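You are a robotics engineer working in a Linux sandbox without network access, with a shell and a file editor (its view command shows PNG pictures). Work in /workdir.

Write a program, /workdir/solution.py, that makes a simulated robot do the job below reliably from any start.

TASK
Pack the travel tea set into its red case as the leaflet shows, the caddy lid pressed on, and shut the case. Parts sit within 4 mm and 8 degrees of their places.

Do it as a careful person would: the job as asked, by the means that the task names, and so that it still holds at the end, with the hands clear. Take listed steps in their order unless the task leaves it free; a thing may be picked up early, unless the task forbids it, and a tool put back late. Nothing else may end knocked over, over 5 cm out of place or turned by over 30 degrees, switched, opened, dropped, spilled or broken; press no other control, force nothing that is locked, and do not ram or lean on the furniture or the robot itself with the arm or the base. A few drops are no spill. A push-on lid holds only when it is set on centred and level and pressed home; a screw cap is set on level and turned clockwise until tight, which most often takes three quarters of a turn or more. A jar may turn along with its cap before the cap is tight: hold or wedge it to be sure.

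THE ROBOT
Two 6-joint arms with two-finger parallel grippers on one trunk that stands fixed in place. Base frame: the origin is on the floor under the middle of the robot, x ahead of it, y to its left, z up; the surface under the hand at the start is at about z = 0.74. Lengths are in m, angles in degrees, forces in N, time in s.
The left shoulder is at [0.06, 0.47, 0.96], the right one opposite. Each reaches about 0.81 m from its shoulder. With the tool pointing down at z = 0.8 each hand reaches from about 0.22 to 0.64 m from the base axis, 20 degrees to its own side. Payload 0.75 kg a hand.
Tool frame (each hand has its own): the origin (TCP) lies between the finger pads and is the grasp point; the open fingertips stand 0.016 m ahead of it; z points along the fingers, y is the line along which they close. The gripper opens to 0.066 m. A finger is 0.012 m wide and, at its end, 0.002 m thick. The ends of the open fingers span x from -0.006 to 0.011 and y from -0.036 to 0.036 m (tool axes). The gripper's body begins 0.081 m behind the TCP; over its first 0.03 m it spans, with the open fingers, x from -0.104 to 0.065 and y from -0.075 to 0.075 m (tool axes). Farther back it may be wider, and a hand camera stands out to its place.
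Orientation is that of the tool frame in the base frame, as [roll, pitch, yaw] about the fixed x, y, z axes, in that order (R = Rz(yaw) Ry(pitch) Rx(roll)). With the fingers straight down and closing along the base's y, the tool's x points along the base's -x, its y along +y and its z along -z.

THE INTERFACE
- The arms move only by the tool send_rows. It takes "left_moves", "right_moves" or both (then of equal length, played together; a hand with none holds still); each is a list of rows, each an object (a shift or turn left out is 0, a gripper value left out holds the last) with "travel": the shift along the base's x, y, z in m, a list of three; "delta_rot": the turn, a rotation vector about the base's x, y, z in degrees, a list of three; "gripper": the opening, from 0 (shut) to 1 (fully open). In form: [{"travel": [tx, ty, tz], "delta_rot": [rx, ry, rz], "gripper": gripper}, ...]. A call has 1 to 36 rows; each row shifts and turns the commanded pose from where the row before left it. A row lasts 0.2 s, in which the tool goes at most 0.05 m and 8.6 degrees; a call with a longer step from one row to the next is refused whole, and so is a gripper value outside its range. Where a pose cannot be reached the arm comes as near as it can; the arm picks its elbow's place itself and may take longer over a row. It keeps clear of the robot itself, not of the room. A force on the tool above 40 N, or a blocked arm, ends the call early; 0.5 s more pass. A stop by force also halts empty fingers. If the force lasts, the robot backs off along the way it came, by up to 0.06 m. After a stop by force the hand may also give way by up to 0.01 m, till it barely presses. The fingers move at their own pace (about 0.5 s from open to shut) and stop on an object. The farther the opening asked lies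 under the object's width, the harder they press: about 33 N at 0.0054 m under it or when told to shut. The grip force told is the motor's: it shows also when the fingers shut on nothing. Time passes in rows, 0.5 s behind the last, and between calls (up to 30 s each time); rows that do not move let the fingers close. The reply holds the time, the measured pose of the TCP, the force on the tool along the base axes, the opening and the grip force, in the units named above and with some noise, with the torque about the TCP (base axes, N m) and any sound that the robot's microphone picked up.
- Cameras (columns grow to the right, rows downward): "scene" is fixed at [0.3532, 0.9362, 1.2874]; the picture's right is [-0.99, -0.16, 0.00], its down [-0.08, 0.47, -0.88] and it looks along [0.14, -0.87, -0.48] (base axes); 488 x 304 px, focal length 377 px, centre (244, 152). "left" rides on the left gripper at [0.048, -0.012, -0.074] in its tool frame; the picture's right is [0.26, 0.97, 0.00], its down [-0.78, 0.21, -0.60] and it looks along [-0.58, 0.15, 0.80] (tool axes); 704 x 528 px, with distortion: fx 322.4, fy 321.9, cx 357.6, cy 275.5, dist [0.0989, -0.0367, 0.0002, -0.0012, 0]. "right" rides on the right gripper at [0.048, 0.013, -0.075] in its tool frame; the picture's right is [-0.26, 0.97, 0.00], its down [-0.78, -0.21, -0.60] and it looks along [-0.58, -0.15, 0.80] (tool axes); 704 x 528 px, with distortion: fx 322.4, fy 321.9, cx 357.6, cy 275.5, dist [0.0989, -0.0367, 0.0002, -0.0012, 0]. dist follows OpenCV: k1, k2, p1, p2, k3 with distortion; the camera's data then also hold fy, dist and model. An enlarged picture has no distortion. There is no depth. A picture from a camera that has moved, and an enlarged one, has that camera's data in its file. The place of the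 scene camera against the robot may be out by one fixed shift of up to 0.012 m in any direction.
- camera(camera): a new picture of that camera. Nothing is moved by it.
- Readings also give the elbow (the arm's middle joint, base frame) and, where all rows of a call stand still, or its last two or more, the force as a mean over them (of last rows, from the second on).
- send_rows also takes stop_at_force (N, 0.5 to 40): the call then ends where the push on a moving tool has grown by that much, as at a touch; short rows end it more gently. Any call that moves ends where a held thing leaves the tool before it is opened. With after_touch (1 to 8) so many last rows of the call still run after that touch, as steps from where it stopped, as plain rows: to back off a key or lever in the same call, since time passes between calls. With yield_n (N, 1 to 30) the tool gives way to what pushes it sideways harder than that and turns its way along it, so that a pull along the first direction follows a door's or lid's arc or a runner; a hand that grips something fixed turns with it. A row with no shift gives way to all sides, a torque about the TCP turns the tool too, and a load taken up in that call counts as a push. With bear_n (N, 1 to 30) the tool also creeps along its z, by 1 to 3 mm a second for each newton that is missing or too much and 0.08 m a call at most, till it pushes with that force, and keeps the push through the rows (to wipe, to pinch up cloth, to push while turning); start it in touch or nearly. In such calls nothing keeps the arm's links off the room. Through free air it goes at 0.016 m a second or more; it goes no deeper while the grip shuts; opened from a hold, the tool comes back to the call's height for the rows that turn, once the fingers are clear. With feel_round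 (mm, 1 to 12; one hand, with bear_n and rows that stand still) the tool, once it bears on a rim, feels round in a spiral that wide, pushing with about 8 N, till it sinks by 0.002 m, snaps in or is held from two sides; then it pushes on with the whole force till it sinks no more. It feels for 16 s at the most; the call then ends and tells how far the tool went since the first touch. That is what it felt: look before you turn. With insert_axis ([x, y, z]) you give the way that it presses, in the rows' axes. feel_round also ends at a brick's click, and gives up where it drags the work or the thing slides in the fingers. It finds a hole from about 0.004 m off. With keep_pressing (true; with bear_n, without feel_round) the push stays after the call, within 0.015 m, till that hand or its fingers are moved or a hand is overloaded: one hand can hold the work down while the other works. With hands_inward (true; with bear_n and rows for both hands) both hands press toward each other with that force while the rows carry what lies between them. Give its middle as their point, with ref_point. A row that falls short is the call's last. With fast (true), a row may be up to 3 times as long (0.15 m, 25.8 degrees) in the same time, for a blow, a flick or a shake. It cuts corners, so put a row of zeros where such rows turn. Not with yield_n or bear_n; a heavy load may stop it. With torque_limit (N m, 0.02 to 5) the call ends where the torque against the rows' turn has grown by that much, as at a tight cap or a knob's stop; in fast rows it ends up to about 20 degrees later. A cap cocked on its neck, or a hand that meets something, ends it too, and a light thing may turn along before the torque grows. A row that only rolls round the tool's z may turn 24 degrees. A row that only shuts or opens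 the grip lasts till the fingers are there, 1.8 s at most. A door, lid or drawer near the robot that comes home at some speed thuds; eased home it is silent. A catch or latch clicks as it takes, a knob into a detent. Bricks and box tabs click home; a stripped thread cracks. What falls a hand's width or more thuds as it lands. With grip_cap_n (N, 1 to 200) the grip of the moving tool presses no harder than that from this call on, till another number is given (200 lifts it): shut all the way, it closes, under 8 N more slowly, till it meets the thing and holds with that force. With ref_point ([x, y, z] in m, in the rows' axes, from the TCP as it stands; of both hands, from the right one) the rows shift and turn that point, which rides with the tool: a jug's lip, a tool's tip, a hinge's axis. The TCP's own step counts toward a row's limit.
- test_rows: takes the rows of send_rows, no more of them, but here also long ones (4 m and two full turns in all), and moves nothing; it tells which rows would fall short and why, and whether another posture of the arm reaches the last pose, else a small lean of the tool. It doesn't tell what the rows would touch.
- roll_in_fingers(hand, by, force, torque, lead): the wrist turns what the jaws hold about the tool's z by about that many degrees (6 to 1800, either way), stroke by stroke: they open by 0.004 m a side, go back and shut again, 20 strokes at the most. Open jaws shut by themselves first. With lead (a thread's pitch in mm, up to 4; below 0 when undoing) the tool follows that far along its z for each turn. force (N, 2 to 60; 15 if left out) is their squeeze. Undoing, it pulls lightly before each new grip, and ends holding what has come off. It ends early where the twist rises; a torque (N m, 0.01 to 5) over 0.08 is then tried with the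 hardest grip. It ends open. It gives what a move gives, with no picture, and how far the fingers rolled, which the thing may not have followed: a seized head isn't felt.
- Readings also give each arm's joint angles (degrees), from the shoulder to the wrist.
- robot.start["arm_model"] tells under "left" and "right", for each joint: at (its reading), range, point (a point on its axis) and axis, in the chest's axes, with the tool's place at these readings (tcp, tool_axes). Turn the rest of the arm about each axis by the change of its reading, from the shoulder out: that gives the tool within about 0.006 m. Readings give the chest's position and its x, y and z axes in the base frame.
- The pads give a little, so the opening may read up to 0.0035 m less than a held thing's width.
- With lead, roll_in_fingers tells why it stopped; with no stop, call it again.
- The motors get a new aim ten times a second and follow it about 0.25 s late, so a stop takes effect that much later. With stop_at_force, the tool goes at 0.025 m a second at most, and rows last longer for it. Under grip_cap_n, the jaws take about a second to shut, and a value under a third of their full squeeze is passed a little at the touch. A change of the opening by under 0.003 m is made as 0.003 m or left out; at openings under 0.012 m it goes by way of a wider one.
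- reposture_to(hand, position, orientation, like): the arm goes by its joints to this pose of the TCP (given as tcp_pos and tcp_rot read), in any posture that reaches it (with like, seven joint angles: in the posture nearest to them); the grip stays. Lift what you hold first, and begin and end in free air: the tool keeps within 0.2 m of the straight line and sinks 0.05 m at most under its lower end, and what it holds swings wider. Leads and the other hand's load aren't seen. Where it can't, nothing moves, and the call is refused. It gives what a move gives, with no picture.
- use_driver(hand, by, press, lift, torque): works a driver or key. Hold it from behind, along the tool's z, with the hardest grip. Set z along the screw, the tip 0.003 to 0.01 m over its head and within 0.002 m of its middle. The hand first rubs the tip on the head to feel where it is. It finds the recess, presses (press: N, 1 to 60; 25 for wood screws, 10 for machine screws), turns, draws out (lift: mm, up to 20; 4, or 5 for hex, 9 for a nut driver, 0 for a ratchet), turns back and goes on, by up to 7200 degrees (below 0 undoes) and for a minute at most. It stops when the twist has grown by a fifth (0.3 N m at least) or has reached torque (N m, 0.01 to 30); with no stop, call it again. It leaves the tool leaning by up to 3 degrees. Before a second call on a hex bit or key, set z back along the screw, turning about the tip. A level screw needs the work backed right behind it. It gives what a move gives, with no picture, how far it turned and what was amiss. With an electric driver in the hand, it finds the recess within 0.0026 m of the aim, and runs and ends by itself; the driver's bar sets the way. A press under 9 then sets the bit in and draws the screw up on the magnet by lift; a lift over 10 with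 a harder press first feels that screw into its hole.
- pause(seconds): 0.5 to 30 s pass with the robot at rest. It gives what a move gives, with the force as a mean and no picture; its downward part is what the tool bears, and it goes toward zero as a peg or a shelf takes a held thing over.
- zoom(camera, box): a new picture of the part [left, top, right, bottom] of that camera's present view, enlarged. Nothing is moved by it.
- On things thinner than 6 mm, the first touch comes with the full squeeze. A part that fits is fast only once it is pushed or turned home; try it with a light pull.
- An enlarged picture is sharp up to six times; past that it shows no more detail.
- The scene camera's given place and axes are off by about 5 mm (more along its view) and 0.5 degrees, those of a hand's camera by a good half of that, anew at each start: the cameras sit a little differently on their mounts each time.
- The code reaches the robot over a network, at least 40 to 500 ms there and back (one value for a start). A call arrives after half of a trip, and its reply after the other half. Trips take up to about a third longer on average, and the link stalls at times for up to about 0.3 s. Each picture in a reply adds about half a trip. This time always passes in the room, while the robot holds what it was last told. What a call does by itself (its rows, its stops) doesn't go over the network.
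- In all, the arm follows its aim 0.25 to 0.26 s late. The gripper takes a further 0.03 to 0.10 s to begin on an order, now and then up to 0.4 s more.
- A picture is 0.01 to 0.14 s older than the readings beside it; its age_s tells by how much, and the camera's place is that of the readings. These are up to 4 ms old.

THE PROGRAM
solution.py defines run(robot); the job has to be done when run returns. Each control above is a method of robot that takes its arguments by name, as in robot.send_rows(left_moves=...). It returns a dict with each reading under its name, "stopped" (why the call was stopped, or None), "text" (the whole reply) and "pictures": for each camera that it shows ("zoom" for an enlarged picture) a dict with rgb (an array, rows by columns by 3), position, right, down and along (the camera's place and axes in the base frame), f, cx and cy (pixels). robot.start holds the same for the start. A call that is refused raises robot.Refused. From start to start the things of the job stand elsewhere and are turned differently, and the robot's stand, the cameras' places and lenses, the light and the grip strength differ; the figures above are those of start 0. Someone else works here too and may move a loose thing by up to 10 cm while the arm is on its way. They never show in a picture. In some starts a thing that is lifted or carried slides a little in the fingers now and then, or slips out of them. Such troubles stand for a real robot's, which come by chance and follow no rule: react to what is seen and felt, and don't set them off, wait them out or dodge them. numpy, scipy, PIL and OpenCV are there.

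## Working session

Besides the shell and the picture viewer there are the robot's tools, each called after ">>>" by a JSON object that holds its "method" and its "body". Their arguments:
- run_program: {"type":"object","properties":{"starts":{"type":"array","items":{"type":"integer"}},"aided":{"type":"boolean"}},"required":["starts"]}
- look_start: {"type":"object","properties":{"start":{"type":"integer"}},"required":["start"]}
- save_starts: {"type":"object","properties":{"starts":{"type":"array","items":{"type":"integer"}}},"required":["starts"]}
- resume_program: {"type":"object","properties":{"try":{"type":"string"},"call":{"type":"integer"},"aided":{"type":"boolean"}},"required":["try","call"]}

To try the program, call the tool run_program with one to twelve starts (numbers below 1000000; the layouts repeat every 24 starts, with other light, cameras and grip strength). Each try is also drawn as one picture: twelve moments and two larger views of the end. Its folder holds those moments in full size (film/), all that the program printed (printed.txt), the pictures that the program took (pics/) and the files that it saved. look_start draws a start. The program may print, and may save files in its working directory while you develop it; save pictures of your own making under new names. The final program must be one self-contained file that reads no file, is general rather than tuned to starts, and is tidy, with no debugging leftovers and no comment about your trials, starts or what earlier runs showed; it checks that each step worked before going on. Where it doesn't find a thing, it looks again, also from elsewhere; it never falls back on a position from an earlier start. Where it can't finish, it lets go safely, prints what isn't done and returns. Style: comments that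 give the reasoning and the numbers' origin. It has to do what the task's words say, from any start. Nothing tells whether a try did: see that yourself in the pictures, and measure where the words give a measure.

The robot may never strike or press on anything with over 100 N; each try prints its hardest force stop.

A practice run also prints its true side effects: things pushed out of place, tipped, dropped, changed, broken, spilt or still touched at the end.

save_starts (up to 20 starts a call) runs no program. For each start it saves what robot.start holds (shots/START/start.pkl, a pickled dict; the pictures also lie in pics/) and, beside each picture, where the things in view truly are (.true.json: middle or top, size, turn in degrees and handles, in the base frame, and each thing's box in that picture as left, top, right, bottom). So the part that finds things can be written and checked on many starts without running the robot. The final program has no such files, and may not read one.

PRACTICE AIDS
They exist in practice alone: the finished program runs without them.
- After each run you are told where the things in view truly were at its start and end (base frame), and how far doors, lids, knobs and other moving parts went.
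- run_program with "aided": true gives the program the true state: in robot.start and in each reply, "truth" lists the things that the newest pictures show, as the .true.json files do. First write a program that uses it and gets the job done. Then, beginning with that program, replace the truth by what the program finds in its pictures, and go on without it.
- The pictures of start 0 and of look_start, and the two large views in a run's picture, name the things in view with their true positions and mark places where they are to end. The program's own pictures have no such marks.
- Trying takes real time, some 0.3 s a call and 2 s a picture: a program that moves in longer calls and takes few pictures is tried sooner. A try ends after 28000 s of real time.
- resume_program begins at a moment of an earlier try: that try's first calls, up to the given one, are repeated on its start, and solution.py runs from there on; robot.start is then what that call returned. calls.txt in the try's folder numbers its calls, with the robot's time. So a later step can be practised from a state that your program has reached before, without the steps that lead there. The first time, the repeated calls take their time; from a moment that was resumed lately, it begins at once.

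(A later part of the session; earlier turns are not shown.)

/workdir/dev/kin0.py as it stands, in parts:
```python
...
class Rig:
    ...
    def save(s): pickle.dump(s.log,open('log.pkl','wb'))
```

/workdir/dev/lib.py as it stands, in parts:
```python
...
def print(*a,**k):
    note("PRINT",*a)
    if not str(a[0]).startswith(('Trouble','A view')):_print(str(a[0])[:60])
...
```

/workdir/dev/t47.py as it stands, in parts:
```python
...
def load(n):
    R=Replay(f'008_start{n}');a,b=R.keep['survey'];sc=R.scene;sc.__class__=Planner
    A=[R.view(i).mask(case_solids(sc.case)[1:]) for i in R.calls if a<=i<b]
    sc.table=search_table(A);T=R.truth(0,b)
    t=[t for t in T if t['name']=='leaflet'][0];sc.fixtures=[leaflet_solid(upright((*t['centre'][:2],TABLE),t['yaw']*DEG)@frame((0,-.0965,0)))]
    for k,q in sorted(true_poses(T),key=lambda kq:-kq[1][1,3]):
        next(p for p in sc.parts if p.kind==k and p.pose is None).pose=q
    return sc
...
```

View /tmp/stop.png

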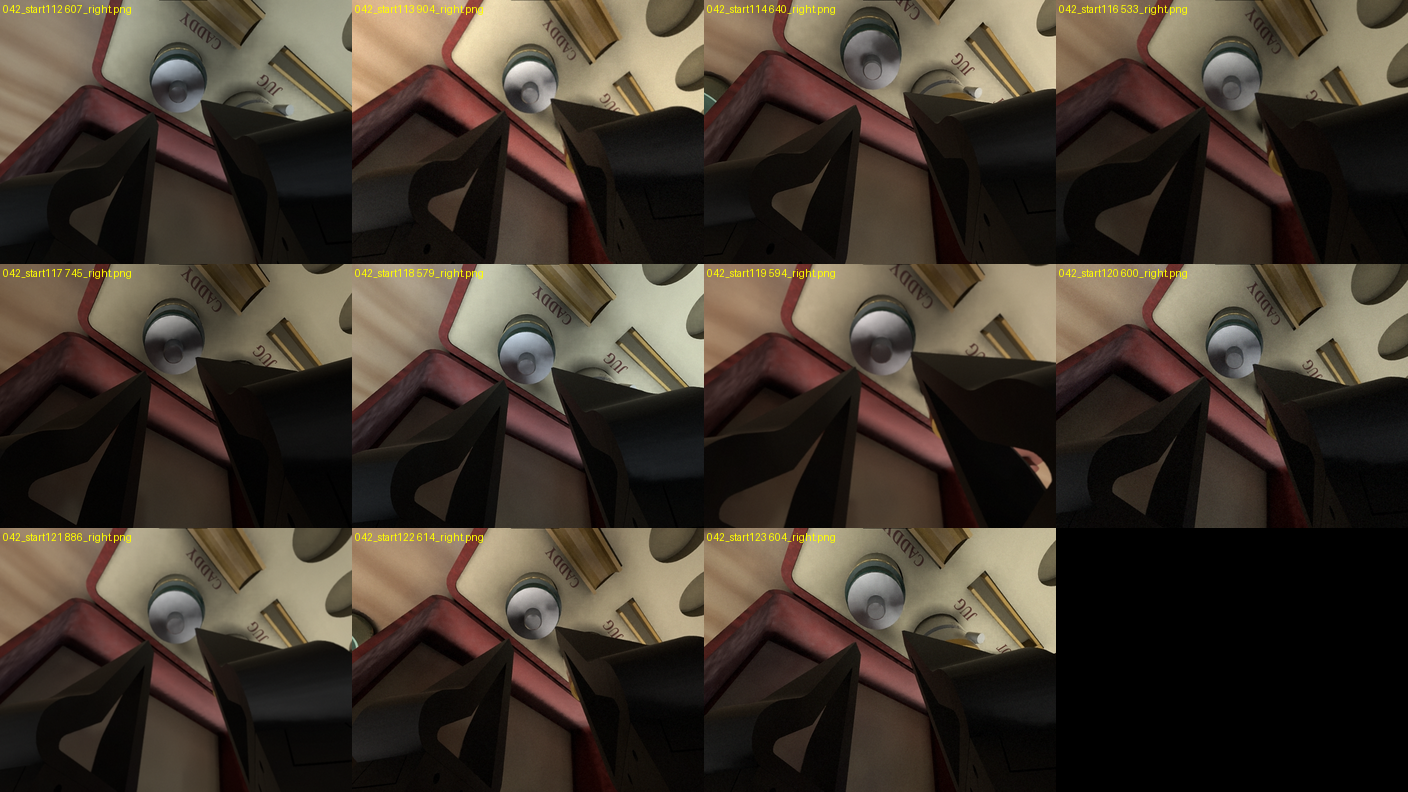

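View /tmp/last.png

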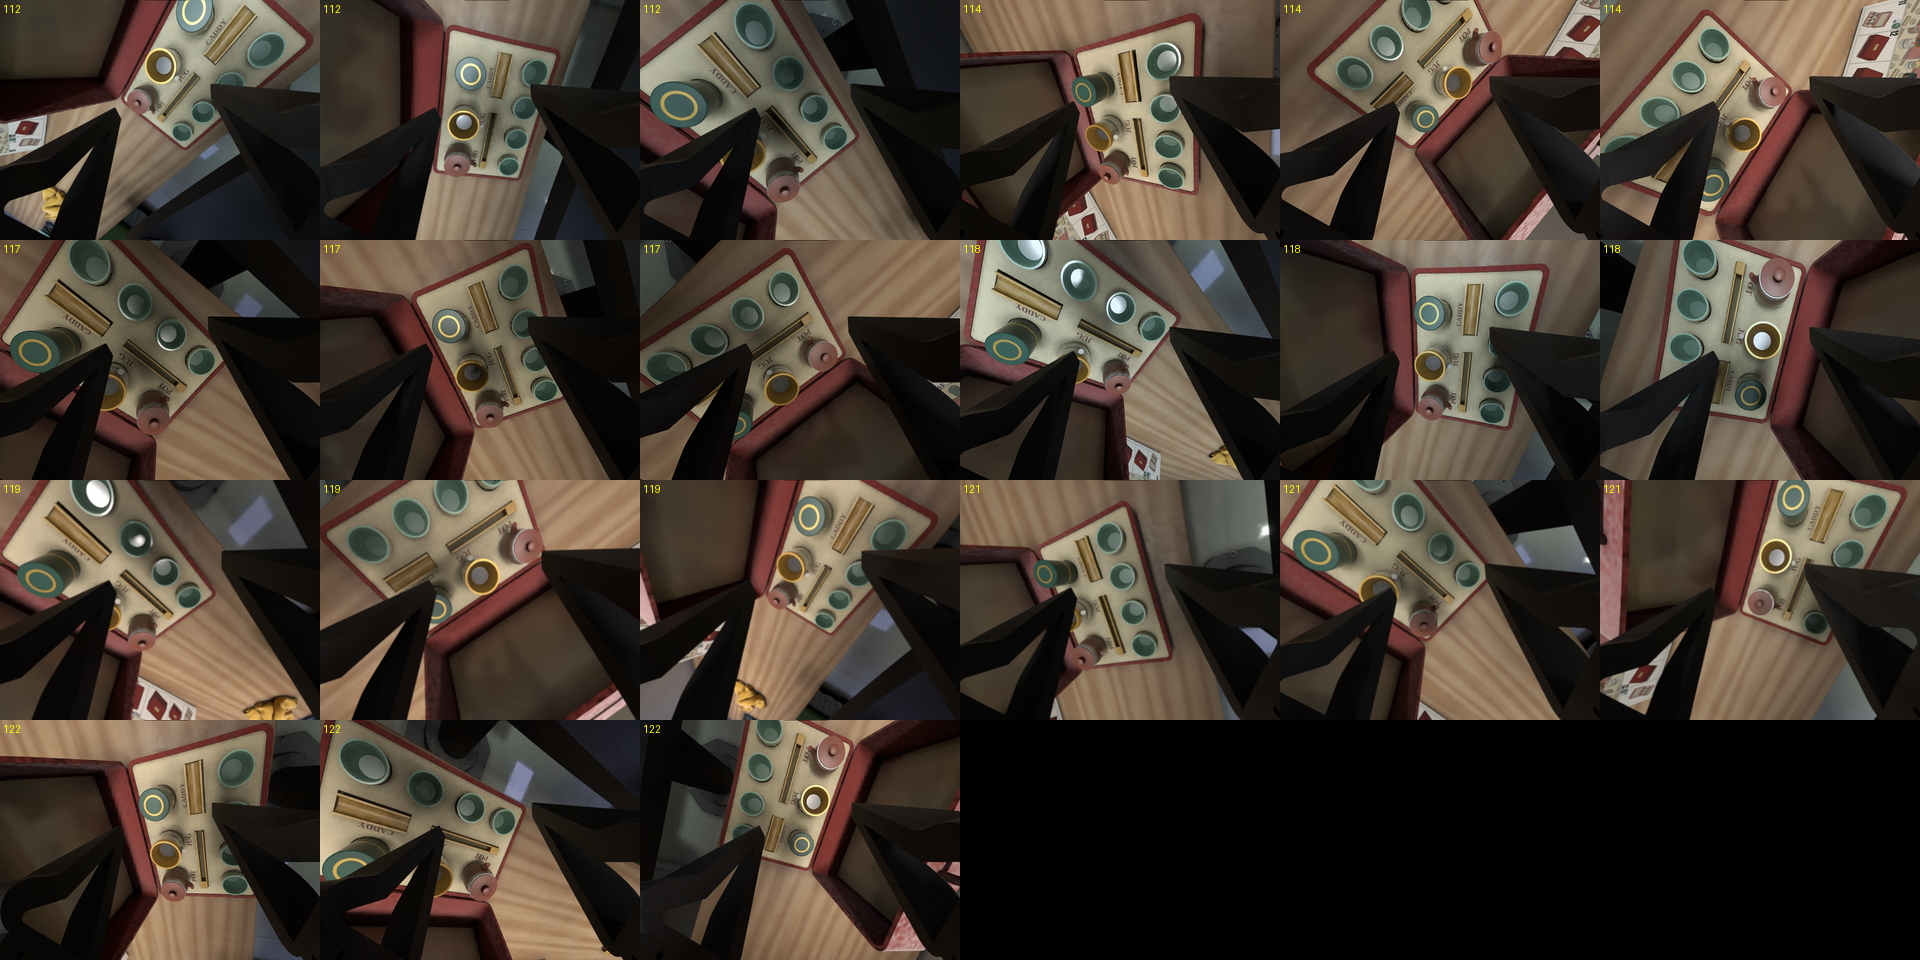

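```bash
cd /workdir && python3 - <<'EOF'
from PIL import Image, ImageDraw
f='443_left 457_right 460_right 462_right 470_left 473_right 478_right 480_right 482_right 485_right 487_right 491_right 498_right 513_right 522_right 570_right'.split()
W,H=440,330
m=Image.new('RGB',(4*W,4*H))
for k,p in enumerate(f):
    m.paste(Image.open(f'runs/042_start115/pics/{p}.png').convert('RGB').resize((W,H),Image.LANCZOS),(k%4*W,k//4*H))
    ImageDraw.Draw(m).text((k%4*W+3,k//4*H+3),p,fill='yellow')
m.save('/tmp/m115.png')
EOF
grep -v "#DEV" src/80_watching.py
```

```text
# ---------------------------------------------------------------- seeing things again

class Watcher(Planner):
    """Keeps the scene up to date, as things slide, fall or are moved by someone else."""

    def hide(self, view, outline, pose, without):
        """Masks whatever stands between the camera and an outline."""
        points = carry(pose, outline[:, 0]) + 3 * MM * UP       # clear of what it stands on
        return view.mask([solid for solid in self.solids(without + ['lost'])
                          if solid.hides(view.eye[:3, 3], points).any()])

    def nearest_first(self, place):
        """The arms, first the one that more easily looks at a place."""
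        return sorted(self.arms, key=lambda arm: norm(place - arm.shoulder) - 0.15 * (arm is self.busy))

    # -- the case

    def fit_case(self, view):
        self.hide(view, FOAM_OUTLINE, self.case, ['tray'])
        return Fit([view], FOAM_OUTLINE, self.case, [3 * MM, 3 * MM, 0.5 * MM, 0.1 * DEG, 0.1 * DEG, DEG],
                   (12, 8, 5, 3, 2), signed=True)

    def see_case(self, view):
        """Finds the foam as this camera sees it from here, if it shows at all."""
        fit = self.fit_case(view)
        if fit.seen >= 20:
            if fit.share < 0.4:
                raise Trouble('the case is not where it was')
            self.put_case(fit.pose)

    def anchored(self, views):
        """Copies of the views, each with its camera's pose made to agree with the foam that it shows."""
        views = [copy.copy(view) for view in views]
        for view in views:
            fit = self.fit_case(view)
            if fit.hits > 30 and fit.share > 0.5:
                view.eye = self.case @ inverse(fit.pose) @ view.eye
        return views

    def find_case_again(self):
        """Looks at the whole case from some way off, for where it stands and how far its lid is open."""
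        for arm in self.nearest_first(self.case[:3, 3]) * 3:
            for view in self.scan(arm, carry(self.case, FOAM_OUTLINE[::4, 0]), 1, (0.25, 0.45)):
                fits = [self.fit_case(view)]
                for guess in search_case(view.mask([]))[:4] if fits[0].share < 0.7 else []:
                    with self.supposing(case=upright((*guess.pose[:2, 3], FOAM_TOP), yaw_of(guess.pose))):
                        fits.append(self.fit_case(view))
                fit = max(fits, key=lambda fit: fit.hits)
                if fit.hits > 30 and fit.share > 0.55:
                    return self.put_case(fit.pose)
        raise Trouble('the case cannot be made out')

    def see_lid(self):
        """Finds how far the lid is open."""
        outline, angles = lid_outline(), np.arange(0, LID_OPEN + DEG, DEG)
        points = carry(lid_pose(self.case, self.lid_angle), outline[::5, 0]) + 0.02 * UP
        views = [view.mask([]) for view in self.scan(self.busy, points, 2, (0.25, 0.45))]
        if not views:
            raise Trouble('the lid cannot be seen')
        lid = inverse(self.case) @ ranked(views, outline, lid_pose(self.case, angles), 3)[0]
        self.lid_angle = tilt_of(lid)

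    # -- the parts

    def exchange(self, part, other):
        """From now on knows a part in its other form, standing or toppled."""
        self.parts[self.parts.index(part)] = other
        return other

    def lose(self, part):
        """Notes that a part is not where it was. Returns the trouble that this is."""
        place, part = np.r_[part.pose[:2, 3], TABLE], self.exchange(part, part.standing)
        part.lost_at, part.pose, part.packed = place, None, False
        return Trouble(f'the {part.name} is not where it was')

    def feel_held(self, arm):
        """The pads give by up to 3.5 mm; fingers that have shut twice as far are empty."""
        part = arm.held
        part.pose = arm.tool @ arm.hold
        if arm.opening < max(arm.width - 7 * MM, 0.5 * MM):
            arm.held = None
            raise self.lose(part)

    def see_held(self, view):
        """Finds how the part lies in the fingers, where it may have slid or swung. Tells whether it could."""
        arm, part = view.arm, view.arm.held
        self.feel_held(arm)
        pad = view.tool @ frame(PAD)
        in_pad = frame(-PAD) @ arm.hold
        eye = (inverse(part.pose) @ view.eye)[:3, 3]
        outline = moved(np.concatenate([part.edges(), *part.flanks(eye)]), in_pad)
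        spread = [2 * MM] * 3 + [2 * DEG, 5 * DEG, 2 * DEG]
        fits = [Fit([view.mask([])], outline, pad, spread)]         # mostly it lies as it did
        for reach in (1, 3):
            moves = small_move(grid(span(3 * reach, 1) * MM, (0,), span(4 * reach, 1) * MM,
                                    (0,), span(9 * reach, 1.5) * DEG, (0,)))
            fits.append(locate([view], outline, pad @ moves, 2, spread))
            if fits[-1].share > 0.6:
                break
        fit = max(fits, key=lambda fit: fit.hits)
        if fit.share > 0.35:
            part.pose = fit.pose @ in_pad
            arm.hold = inverse(view.tool) @ part.pose
        return fit.share > 0.35

    def fit_home(self, views, part, within):
        """Fits a part as sitting right down in its seat, up to that far from where it is thought to be."""
        outline, shifts = part.edges(sunk=True), span(within, MM)
        home = upright((*part.pose[:2, 3], part.seat(self.case)[2, 3]), yaw_of(part.pose))
        for view in views:
            self.hide(view, outline, home, [part] + self.supports(part, home))
        fit = locate(views, outline, home @ frame(grid(shifts, shifts, (0,))), 1.5,
                     [within, within, 0.1 * MM, 0.1 * DEG, 0.1 * DEG, 3 * DEG])
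        return fit

    def fit_seated(self, views, part):
        """Fits a part at its seat: as being home, unless it clearly stands proud or askew."""
        home, outline = self.fit_home(views, part, 4 * MM), part.edges(sunk=True)
        if home.share < 0.8:
            guess = part.pose if tilt_of(part.pose) > 5 * DEG else shifted(home.pose, 4 * MM * UP)
            askew = fit_askew(views, part, outline, guess)
            if askew.hits > max(1.2 * home.hits, 20) and askew.share > 0.55 and askew.pose[2, 3] > home.pose[2, 3] - MM:
                return askew
        return home

    def see_part(self, views, part):
        """Finds a part near where it was."""
        if self.at_seat(part, part.pose):
            fit = self.fit_seated(views, part)
        else:
            fit = fit_standing([self.hide(view, part.outline, part.pose, [part]) for view in views],
                               part, part.pose, afresh=False)
        # A part that is there bears out over half of its outline, the wood's grain about a third.
        if fit.share < 0.45 or off_colour(views, part, fit.pose) > 0.28:
            raise self.lose(part)
        part.seen_at(fit.pose)

    def see_from_above(self, part, close_view):
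        """A second look at a seated part, from where all of it shows and a spout stands out from the foam."""
        views = self.anchored(self.scan(self.busy, carry(part.pose, part.edges(sunk=True)[::4, 0]), 2, (0.14, 0.22)))
        self.see_part(views + [close_view], part)
        if views and part.spout is not None:
            part.pose = turned_to_spout(views, part, part.pose)

    def review(self, view, but=None):
        """Checks the loose parts that a view shows well, since any of them may have been moved."""
        for part in self.loose_parts():
            ray = view.eye[:3, 3] - part.pose[:3, 3] - part.height * UP
            if part is not but and norm(ray) < 0.3 and ray[2] > 0.4 * norm(ray):
                if self.hide(view, part.outline, part.pose, [part]).trace(part.outline, part.pose)[2].mean() > 0.4:
                    self.see_part([view], part)

    def see_toppled(self, views, part, chart):
        """Finds a part that lies on its side, if it does."""
        fits = [fit for floor in (TABLE, FOAM_TOP)
                for fit in search_toppled(views, part.toppled, chart, floor, self.solids(['lost']))]
        fit = max(fits, key=lambda fit: fit.hits * fit.share, default=None)
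        if fit and fit.hits > 100 and fit.share > 0.55:
            self.exchange(part, part.toppled).seen_at(fit.pose)

    def find_lost(self):
        """Looks for the parts that have gone, round about where they were and then ever further."""
        for radius in (0.14, 0.14, 0.3, 0.3, 1.0):
            lost = [part for part in self.parts if part.pose is None]
            if not lost:
                return
            middle = lost[0].lost_at
            points = middle + grid(span(radius, 0.02), span(radius, 0.02), (0.03,))
            points = points[(norm(points - middle) < radius) & (self.table.distance(points) < 0)]
            arms = self.nearest_first(middle)[:1 if radius < 0.2 else 2]
            views = [view for arm in arms for view in self.scan(arm, points, 3 if radius < 1 else 7, (0.2, 0.4))]
            if views:
                chart = Chart(points.min(0) - 0.08, points.max(0) + 0.08, 1.5 * MM)
                for part in lost:           # it may be in its seat after all, or have fallen over
                    if norm((part.seat(self.case)[:3, 3] - part.lost_at)[:2]) < 0.03:
                        part.pose = part.seat(self.case)
                        with contextlib.suppress(Trouble):
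                            self.see_part(self.anchored(views), part)
                    if part.pose is None and part.toppled:
                        self.see_toppled(views, part, chart)
                # What has slipped from the fingers may also stand in a hole, on the foam or on the bars.
                self.identify(views, chart, (TABLE, FOAM_TOP - 16 * MM, FOAM_TOP - 8 * MM, FOAM_TOP, FOAM_TOP + 9 * MM))
        for part in self.parts:
            if part.pose is None:
                raise Trouble(f'the {part.name} is nowhere to be seen')
```

View /tmp/m115.png

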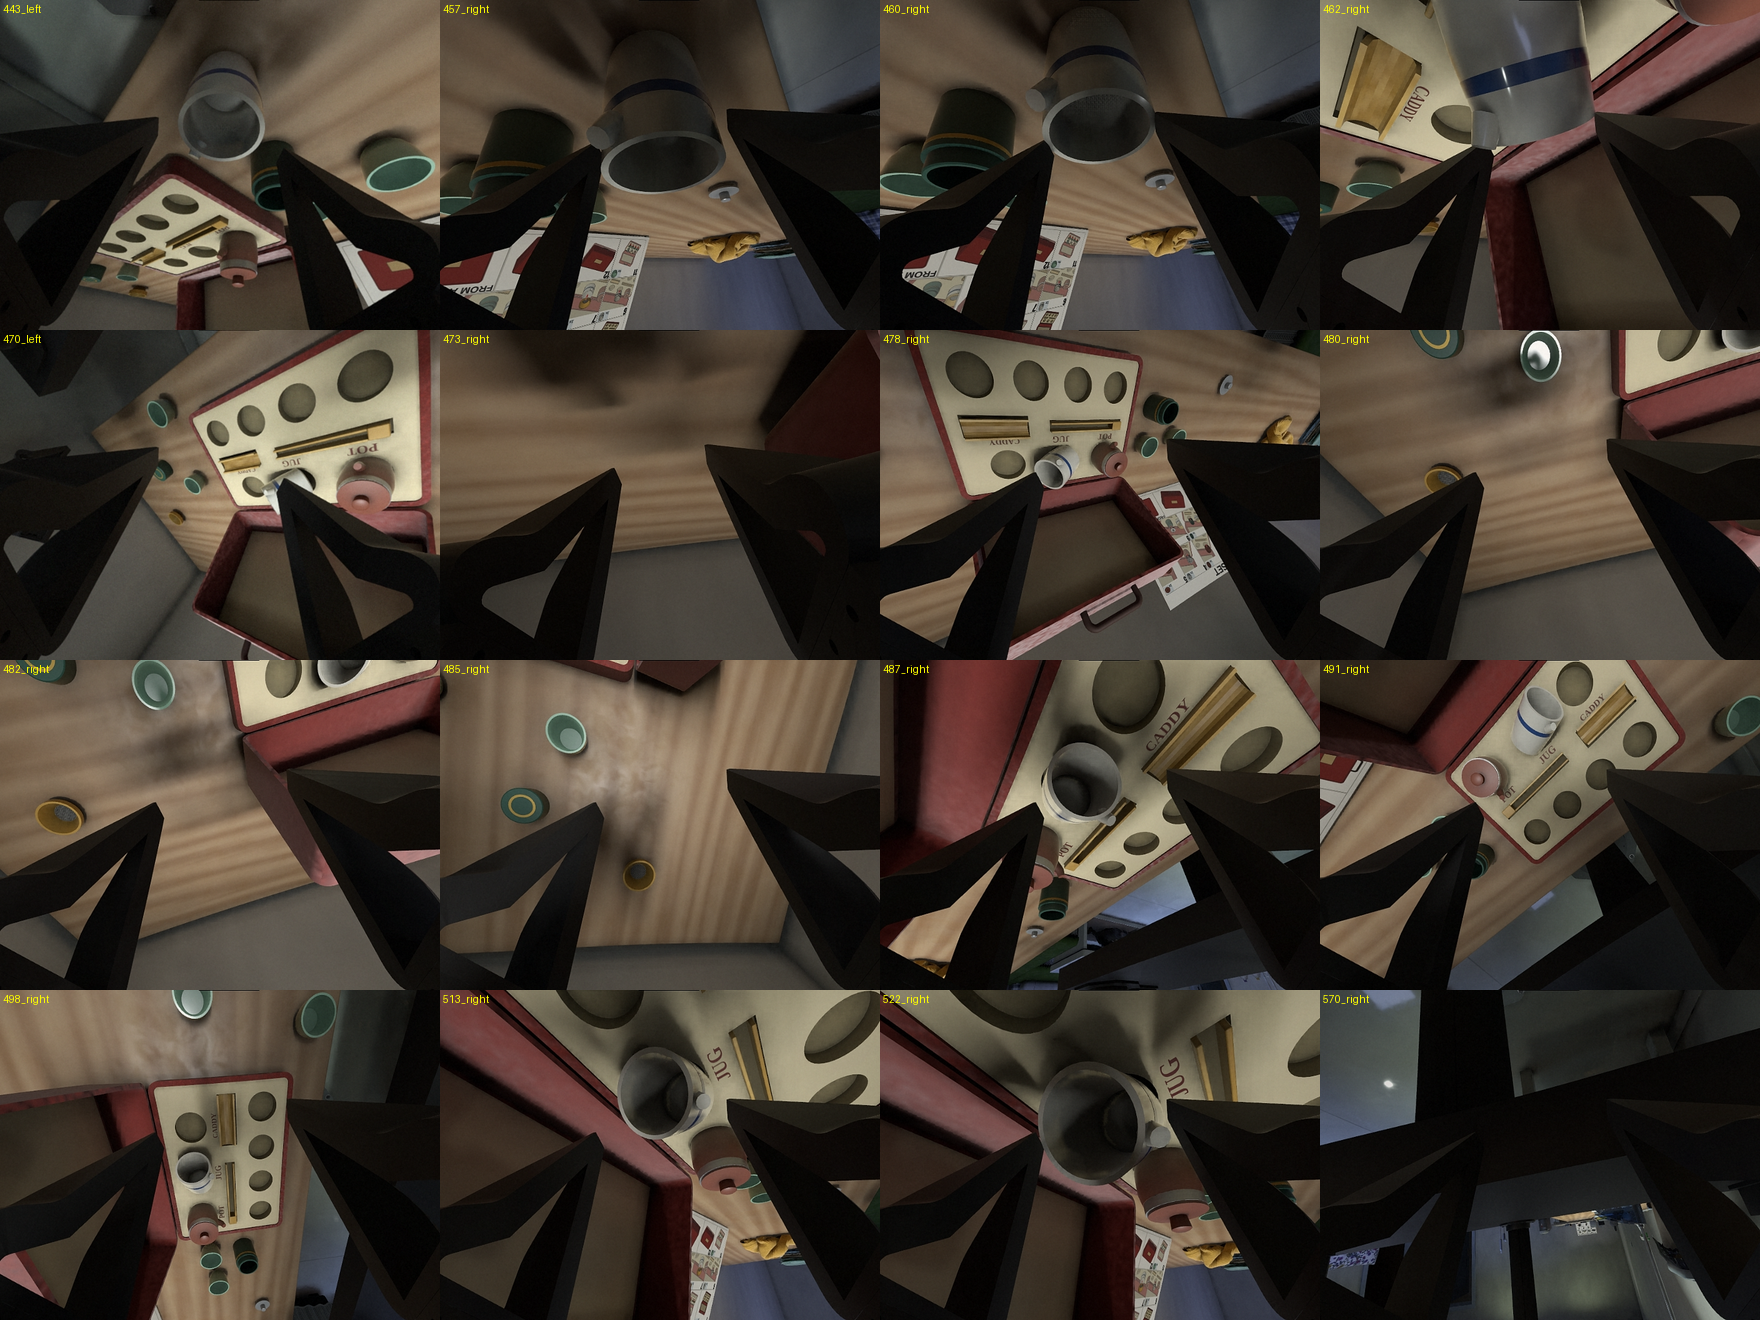

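```bash
cd /workdir && cp -r src /tmp/src_042 && grep -v "#DEV" src/50_finding.py; grep -n "^def \|^class \|    def " src/60_scene.py src/70_planning.py | cut -d: -f2- | tr '\n' ';' | cut -c1-3000
```

```text
def foam_colour(view, case):
    """The logarithms of the foam's colour in a view that shows it."""
    places = grid(span(FOAM_HALF[0], 0.01), span(FOAM_HALF[1], 0.01), (0,))
    return np.median(view.colours(carry(case, places[foam_pattern(places[:, :2]) > 0])), 0)


# ---------------------------------------------------------------- finding the other things

STANDING = [0.01, 0.01, 1 * MM, 0.1 * DEG, 0.1 * DEG, 5 * DEG]     # the spread of a thing on a known level


def search_leaflet(views):
    """The pose in which the leaflet covers the most paper in all views, or None."""
    chart = Chart((0.4, -1.0), (1.25, 1.0), 6 * MM)
    rows = []
    for share in np.linspace(0.02, 0.98, 5):
        row = line(LEAFLET * (-1, share, share), LEAFLET * (1, share, share), chart.cell)
        paper = 0
        for view in views:
            colours, seen = chart.draw(view, TABLE + row[0, 0, 2])
            colours -= view.arm.white
            # Paper is bluer than foam and wood by 0.15 or more, and twice as bright as the walls.
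            white = np.minimum((colours[..., 2] - colours[..., 0] - 0.06) / 0.04, (colours[..., 2] + 0.35) / 0.1)
            paper += seen * np.tanh(cv2.morphologyEx(white, cv2.MORPH_CLOSE, np.ones((9, 9))))     # over the print
        rows.append((row, paper))
    yaws = np.arange(-180, 0, 2) * DEG
    scores = np.array([sum(correlate(paper, chart.kernel(moved(row, upright((0, 0, 0), yaw)))) for row, paper in rows)
                       for yaw in yaws])
    corners = LEAFLET * [(-1, 0, 0), (1, 0, 0), (1, 1, 1), (-1, 1, 1)]
    outline = np.concatenate([line(corners[k], corners[k - 1], 0.01) for k in range(4)])
    fit = max((Fit(views, outline, upright((*chart.places[i, j], TABLE), yaws[scores[:, i, j].argmax()]),
                   STANDING, (20, 20, 14, 8, 5), signed=True) for i, j in chart.peaks(scores.max(0), 4)),
              key=lambda fit: fit.hits)
    return fit.pose if fit.hits > 60 and fit.share > 0.35 else None


def search_table(views):
    """The table's top as a solid: the rectangle that takes in the most wood and the least else."""
    chart = Chart((0.05, -0.9), (1.2, 0.72), 4 * MM)
    wood = np.zeros(chart.places.shape[:2], np.float32)
    for view in views:
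        colours, seen = chart.draw(view, TABLE)
        warmth = colours[..., 0] - colours[..., 2]
        central = (seen > 0) & np.all(np.abs(chart.places - (0.55, 0)) < (0.2, 0.55), -1)
        if central.sum() > 1000:            # red over blue is 0.25 lower on walls and floor
            wood += seen * np.tanh((warmth - np.median(warmth[central]) + 0.125) / 0.04)

    def best_run(values):
        sums = np.r_[0, np.cumsum(values - 1e-3)]
        end = np.argmax(sums - np.minimum.accumulate(sums))
        return slice(np.argmin(sums[:end + 1]), end)

    tops = []
    for yaw in span(10, 0.5) * DEG:
        turned = sample(wood, ((chart.places @ turn('z', -yaw)[:2, :2] - chart.places[0, 0]) / chart.cell)[..., ::-1])
        xs = slice(len(wood) // 3, len(wood) * 2 // 3)
        for _ in range(2):
            ys = best_run(turned[xs].sum(0))
            xs = best_run(turned[:, ys].sum(1))
        low, high = chart.places[xs.start, ys.start], chart.places[xs.stop - 1, ys.stop - 1]
        tops.append((turned[xs, ys].sum(), Solid.between(upright((0, 0, TABLE), yaw), (*low, -1), (*high, 1))))
    return max(tops, key=lambda top: top[0])[1]


def walls_round(table):
    """Walls stand 2 cm off the table's edges; all but the robot's side are taken to have one."""
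    x, y = table.half[:2] + 15 * MM
    return [Solid.between(table.pose, (*low, -1), (*high, 1))
            for low, high in (((x, -2), (2, 2)), ((-2, y), (2, 2)), ((-2, -2), (2, -y)))]


def off_colour(views, part, pose, points=None):
    """How far the hue seen at that pose is from the part's: all over it, or at some of its points."""
    if points is None:
        widest = part.shape[part.shape[:, 0].argmax()]
        points = grid(span(0.7, 0.14), span(0.7, 0.14), (0.5, 0.7, 0.9)) * widest[[0, -2, -1]]
    colours = np.concatenate([view.colours(carry(pose, points)) - view.arm.white for view in views])
    if len(colours) == 0:
        return 1.0
    return norm(np.median(colours[:, ::2] - colours[:, 1:2], 0) - HUES[part.kind])


def search_parts(views, parts, chart, floor):
    """Poses in which such parts may stand on that floor, as (score, part, pose)."""
    edges_at = functools.cache(lambda z: chart.edges(views, floor + z))
    finds = []
    for part in parts:
        if part.is_bar:
            top, yaws = part.outline[part.outline[:, 0, 2] > part.height - MM], np.arange(0, 180, 3) * DEG
            scores = np.array([chart.match(edges_at(part.height), moved(top, upright((0, 0, 0), yaw))) for yaw in yaws])
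        else:
            yaws = [0.0]
            scores = np.average([[chart.match(edges_at(z), circle(radius, 0, count=128))] for radius, z in part.rims],
                                0, [radius for radius, _ in part.rims])
        for i, j in chart.peaks(scores.max(0), 14):
            pose = upright((*chart.places[i, j], floor), yaws[scores[:, i, j].argmax()])
            # Gloss shifts a hue by up to 0.1; those of different stuffs lie 0.2 or more apart.
            finds.append((scores[:, i, j].max() - 2 * max(off_colour(views, part, pose) - 0.08, 0), part, pose))
    return [find for find in finds if find[0] > 0.2]


def search_toppled(views, part, chart, floor, taken):
    """Fits of a toppled part on that floor, wherever most views show its hue and none of the solids is."""
    votes, count = 0, 0.5
    for view in views:
        colours, seen = chart.draw(view, floor + part.grip_z)
        colours -= view.arm.white
        votes += seen * np.exp(-(norm(colours[..., ::2] - colours[..., 1:2] - HUES[part.kind]) / 0.12) ** 2)
        count += seen
    places = np.dstack([chart.places, np.full(votes.shape, floor + 0.01)])
    free = np.all([solid.distance(places) > 0 for solid in taken], 0)
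    scores = cv2.GaussianBlur(free * votes / count, (0, 0), 0.015 / chart.cell)
    moves = small_move(grid(*[span(24, 3) * MM] * 2, (0,), (0,), (0,), np.arange(0, 60, 7.5) * DEG))
    return [locate(views, part.outline, upright((*chart.places[i, j], floor), yaw) @ moves, 3, STANDING)
            for i, j in chart.peaks(scores, 2) if scores[i, j] > 0.2 for yaw in np.arange(0, 360, 60) * DEG]


def turned_to_spout(views, part, pose):
    """The pose, turned so that the spout's outline lies on edges and has the part's own colour within it."""
    poses = pose @ upright((0, 0, 0), np.arange(360) * DEG)
    within = (part.spout[:, 0] + part.spout[:, 0].mean(0)) / 2
    off = np.array([off_colour(views, part, pose, within) for pose in poses])
    return ranked(views, part.spout, poses[off < off.min() + 0.2], 1.5)[0]


def fit_standing(views, part, guess, afresh=True):
    """Fits a part that stands upright near the guess; afresh, it may be any way round."""
    outline = part.outline
    nearest = min(norm(view.eye[:3, 3] - guess[:3, 3]) for view in views)
    width = np.clip(1.5 * MM * views[0].lens.focal[0] / nearest, 1, 4)
    shifts = span(6 * MM, 1.5 * MM)
    if part.is_bar:
        across = small_move(grid((0,), shifts, (0,), (0,), (0,), span(6, 1.5) * DEG))
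        guess = locate(views, outline, guess @ across, width, STANDING).pose
        # Only the ends tell how far along the bar lies, and which way round.
        along = small_move(grid(span(28 if afresh else 8, 1) * MM, (0,), (0,), (0,), (0,), (0, afresh * np.pi)))
        guess = ranked(views, outline[np.abs(outline[:, 1, 0]) < 0.5], guess @ along, 1.5)[0]
    else:
        guess = locate(views, outline, guess @ frame(grid(shifts, shifts, (0,))), width, STANDING).pose
    if afresh and part.spout is not None:
        guess = turned_to_spout(views, part, guess)
    return Fit(views, part.edges(), guess, STANDING, (3, 2))


def fit_askew(views, part, outline, guess):
    """Fits a part near the guess that may stand proud, slant or, if it is a bar, have rolled."""
    if part.is_bar:
        pivot, slants = frame(part.height / 2 * UP), (span(40, 10), span(4, 2), span(5, 2.5))
    else:
        pivot, slants = frame(part.rims[0][1] * UP), (span(30, 5), span(30, 5), np.zeros(1))
    moves = small_move(grid(*[span(4, 2) * MM] * 3, *[slant * DEG for slant in slants]))
    return locate(views, outline, guess @ pivot @ moves @ inverse(pivot), 2, [2 * MM] * 3 + [3 * DEG] * 3)
11:class Scene:;14:    def __init__(self, robot):;31:    def solids(self, without=()):;45:    def put_case(self, pose):;54:    def supposing(self, case=None, lid_angle=None, gone=(), more=()):;71:    def loose_parts(self):;78:    def polar(arm, tool):;86:    def tools_at(arm, polars):;91:    def sweep(self, arm, stations):;97:    def low_way(self, arm, start, goal, lacks):;122:    def detours(start, goal):;134:    def explore(self, start, goal, is_clear):;136:        def nearest(ways, station):;158:    def route(self, arm, tool, opening):;165:        def lacks(tools):;172:        def lack(stations):;194:    def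 travel(self, arm, tool, opening=None):;204:    def in_the_way(other, arm, tool):;209:    def park(self, arm):;218:    def viewpoints(self, arm, targets, distances, count=500):;230:    def sight_of(self, arm, tools, points):;243:    def tour(self, arm, tools):;256:    def scan(self, arm, points, count, distances, earlier=()):;258:        def worth_of(who, poses):;277:    def look_round(self, earlier):;285:    def survey(self):;299:    def identify(self, views, chart, floors=(TABLE,)):;301:        def is_free(pose):;326:    def calibrate(self):;341:    def sight_case(self, arm, sightings):;363:    def find_case(self, arm):;381:    def telling_views(self, arm, sightings, count):;402:    def adjust(self, sightings):;409:        def misfit(values):;9:def grips_for(part):;44:def width_in(part, grip):;49:def settled(part, grips):;57:def opening_for(width):;61:def clear_of(part, tools):;66:def backed_off(part, tools):;71:class Planner(Scene):;74:    def cramp(self, arm, stations, solids, opening, spare=1.0, fine=False):;91:    def strain(self, arm, part, pose, grips, spare=1.0):;107:    def at_seat(self, part, pose):;110:    def supports(self, part, pose):;116:    def grips_at(self, part, pose, usable=slice(None)):;123:    def seating(self, part):;133:    def retaking(self, arm, part, pose, costs):;142:    def stopover(self, part, arm, grips, costs, onward):;176:    def plan(self, part, keep_off=None):;200:    def alone(self, part):;204:    def plan_clearing(self, part, keep_off=None):;217:    def plan_push(self, places, without):;232:    def handle_grips(self, angle, ways):;238:    def plan_lid(self, count=18):;264:    def can_take(self, part):;269:    def can_pack(self, part):;278:    def is_workable(self):;283:    def handovers(self, case):;288:    def slide_to(self, goal, swing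):;296:    def obstacles(self, path, movable):;298:        def gaps(points):;313:    def plan_case(self):;335:    def plan_stroke(self, path):;
```

```bash
cd /workdir && sed -n 1,120p src/70_planning.py | grep -v "#DEV"; grep -n "PAD =\|TIP =\|HOVER =" src/*.py; for n in 457 460 462 513 522 535 554 570; do python3 -c "
import json;j=json.load(open('runs/042_start115/pics/${n}_right.json'));print($n,j['position'],j['along'])"; done
```

```text
# ---------------------------------------------------------------- choosing grips

HOVER = 22 * MM                             # how far above a thing the hand stops to look


@functools.cache
def grips_for(part):
    """Tool poses, in the part's frame, in which it can be held, and how awkward each is."""
    tilts = np.arange(-45, 56, 5) * DEG
    if part.is_bar:
        # Past 25 degrees of lean, the far finger would pass over the tongs.
        leans = span(40 if part.kind == 'scoop' else 25, 5) * DEG
        ways = grid(np.arange(0, part.period - DEG, np.pi), tilts, leans, span(0.4, 0.4) * part.radius)
    elif part.spout is not None:
        ways = grid(np.r_[span(60, 7.5) - 90, span(60, 7.5) + 90] * DEG, tilts, (0,), (0,))
    elif isinstance(part, Toppled):
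        ways = grid((0, np.pi), tilts, (0,), (part.grip_x,))
    else:
        ways = grid((0,), tilts, (0,), (0,))
    heading, tilt, lean, along = ways.T
    # Fingers that lean take the scoop by its near wall, which leans the same way.
    aside = -11.5 * MM * np.sign(lean) * (np.abs(lean) > 7 * DEG) * (part.kind == 'scoop')
    # The lower end of a tilted fingertip is what grips a bar's flat side, and it has to clear a knob's plate.
    has_knob = part.width < 0.02 and not part.is_bar
    places = np.c_[along, aside, part.grip_z + (4 * part.is_bar + 1.5 * has_knob) * MM * np.abs(np.sin(tilt))]
    grips = frame(places, tool_rotation(heading, tilt, lean)) @ frame(-PAD)
    # With a little tilt the camera sees both the foot of the part and what is under it.
    # A thin knob, though, would swing into line with the fingers.
    best_tilt = 0 if has_knob else 10 * DEG
    # The picture ends 43 mm from the fingers; only with both ends in it can a bar be placed lengthwise.
    unseen = part.is_bar * np.maximum(part.radius + np.cos(heading) * along - 43 * MM, 0)
    awkward = ((1 + part.is_tight) * ((tilt - best_tilt) / (30 * DEG)) ** 2
               + np.abs(lean) / (10 * DEG) + np.abs(along) / 0.08 + np.minimum(unseen / 0.02, 1.3))
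    if part.spout is not None:              # the fingers have to pass it on their way down
        fingers = np.concatenate([finger_corners(part.width, side, np.arange(0, 50, 4)) for side in (-1, 1)])
        passing = carry(grips, fingers)[:, None] + grid((0,), (0,), np.arange(0, 0.03, 0.005))[:, None]
        clear = part.solids(np.eye(4))[-1].distance(passing).min((1, 2)) > 4 * MM
        grips, awkward = grips[clear], awkward[clear]
    return grips, awkward


def width_in(part, grip):
    """How wide the part is where that grip takes it: off its middle, that is its 3 mm wall."""
    return 3 * MM if abs(carry(grip, PAD[None])[0, 1]) > 6 * MM else part.width


def settled(part, grips):
    """The grips as they are once the part is lifted: it rolls until it lies flat against the fingers."""
    lean = np.arcsin(grips[:, 2, 1])
    roll = np.clip(lean, -7 * DEG, 7 * DEG) * (part.kind == 'scoop') - lean     # the slant of the scoop's wall
    rotations = Rotation.from_rotvec(np.cross(grips[:, :3, 1], UP) * (roll / np.cos(lean))[:, None]).as_matrix()
    return frame(carry(grips, PAD[None])[:, 0], rotations @ grips[:, :3, :3]) @ frame(-PAD)


def opening_for(width):
    return min(width + 13 * MM, FULL_OPEN)


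def clear_of(part, tools):
    """From a grip, the tool pose with the fingertips just above the part."""
    return shifted(tools, (part.height - part.grip_z + 9 * MM) * UP)


def backed_off(part, tools):
    """From a grip, the tool pose from which to look at the part: back along the camera's line of sight."""
    return clear_of(part, tools) @ frame(HOVER * np.array([0.44, 0, -0.9]))


class Planner(Scene):
    """Chooses which hand takes a part and how, and where to set it down for another grip."""

    def cramp(self, arm, stations, solids, opening, spare=1.0, fine=False):
        """How cramped the arm is over some stations (stations x choices x pose); infinite if it can't be there.

        A plan is made with something to spare, as the move itself will come out a little different.
        For fine work it counts more that the arm isn't stretched, for then it moves in jerks.
        """
        leeway = arm.leeway(stations).min(0)
        cramp = np.full(len(leeway), np.inf)
        near = leeway > (4 * spare - 3) * DEG
        if near.any():
            room = np.min([arm.clearance(tools[near], solids, opening) for tools in stations], 0)
            twist = np.abs(arm.joints_for(stations[0][near])[:, 5])
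            stretch = np.maximum(1 - leeway[near] / (15 * DEG), 0)
            cramp[near] = np.where(room < spare * 3 * MM, np.inf, 3 * np.maximum(1 - room / (12 * MM), 0) ** 2
                                   + (6 if fine else 2) * stretch ** 2 + 0.15 * twist)
        return cramp

    def strain(self, arm, part, pose, grips, spare=1.0):
        """For each grip, how cramped it is with the part at that pose.

        The part may be turned in any way that leaves it looking the same; the best turns are returned too.
        """
        turns = upright((0, 0, 0), np.arange(0, 359 * DEG, part.period or 10 * DEG))
        tools = (pose @ turns @ grips[:, None]).reshape(-1, 4, 4)
        stations = np.array([tools, shifted(tools, (part.depth + HOVER) * UP), backed_off(part, tools)])
        supports = self.supports(part, pose)
        strain = self.cramp(arm, stations, self.solids([part] + supports), opening_for(part.width),
                            spare, fine=bool(supports))
        if supports:                        # they only leave room for fingers that don't lean
            strain[np.abs(tools[:, 2, 1]) > np.sin(10 * DEG)] = np.inf
        strain = strain.reshape(len(grips), -1)
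        return strain.min(1), turns[strain.argmin(1)]

    def at_seat(self, part, pose):
        return part is part.standing and norm((pose - part.seat(self.case))[:2, 3]) < 0.02

    def supports(self, part, pose):
        """What a part at that pose stands in or on, other than the table."""
        if part.below is not None and self.at_seat(part, pose):
            return [part.below] + self.supports(part.below, pose)
        return ['tray'] * int(pose[2, 3] > TABLE + 9 * MM)

    def grips_at(self, part, pose, usable=slice(None)):
        """For each arm and each of the part's grips, what it costs at that pose."""
        grips, awkward = grips_for(part)
        costs = np.full((2, len(grips)), np.inf)
        costs[:, usable] = [self.strain(arm, part, pose, grips[usable])[0] for arm in self.arms]
src/30_arm.py:10:TIP = 16 * MM                               # the fingertips stand this far ahead of the TCP
src/30_arm.py:11:PAD = np.array([3.9 * MM, 0, TIP])          # the middle between their edges, which are what grips
src/70_planning.py:5:HOVER = 22 * MM                             # how far above a thing the hand stops to look
457 [0.285, 0.072, 0.8479] [0.4974, 0.7343, -0.4619]
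460 [0.2845, 0.0718, 0.8684] [0.4951, 0.7345, -0.4642]
462 [0.4478, -0.0562, 0.8992] [0.6834, -0.5559, -0.4731]
513 [0.4745, -0.2191, 0.9235] [0.4046, 0.7314, -0.5488]
522 [0.4791, -0.2036, 0.8776] [0.4088, 0.7384, -0.5364]
535 [0.5607, -0.1448, 0.9422] [-0.5169, 0.1033, -0.8498]
554 [0.4089, -0.3213, 1.0872] [-0.1147, 0.393, -0.9123]
570 [0.3022, -0.1762, 0.8715] [-0.9266, 0.1667, -0.3371]
```

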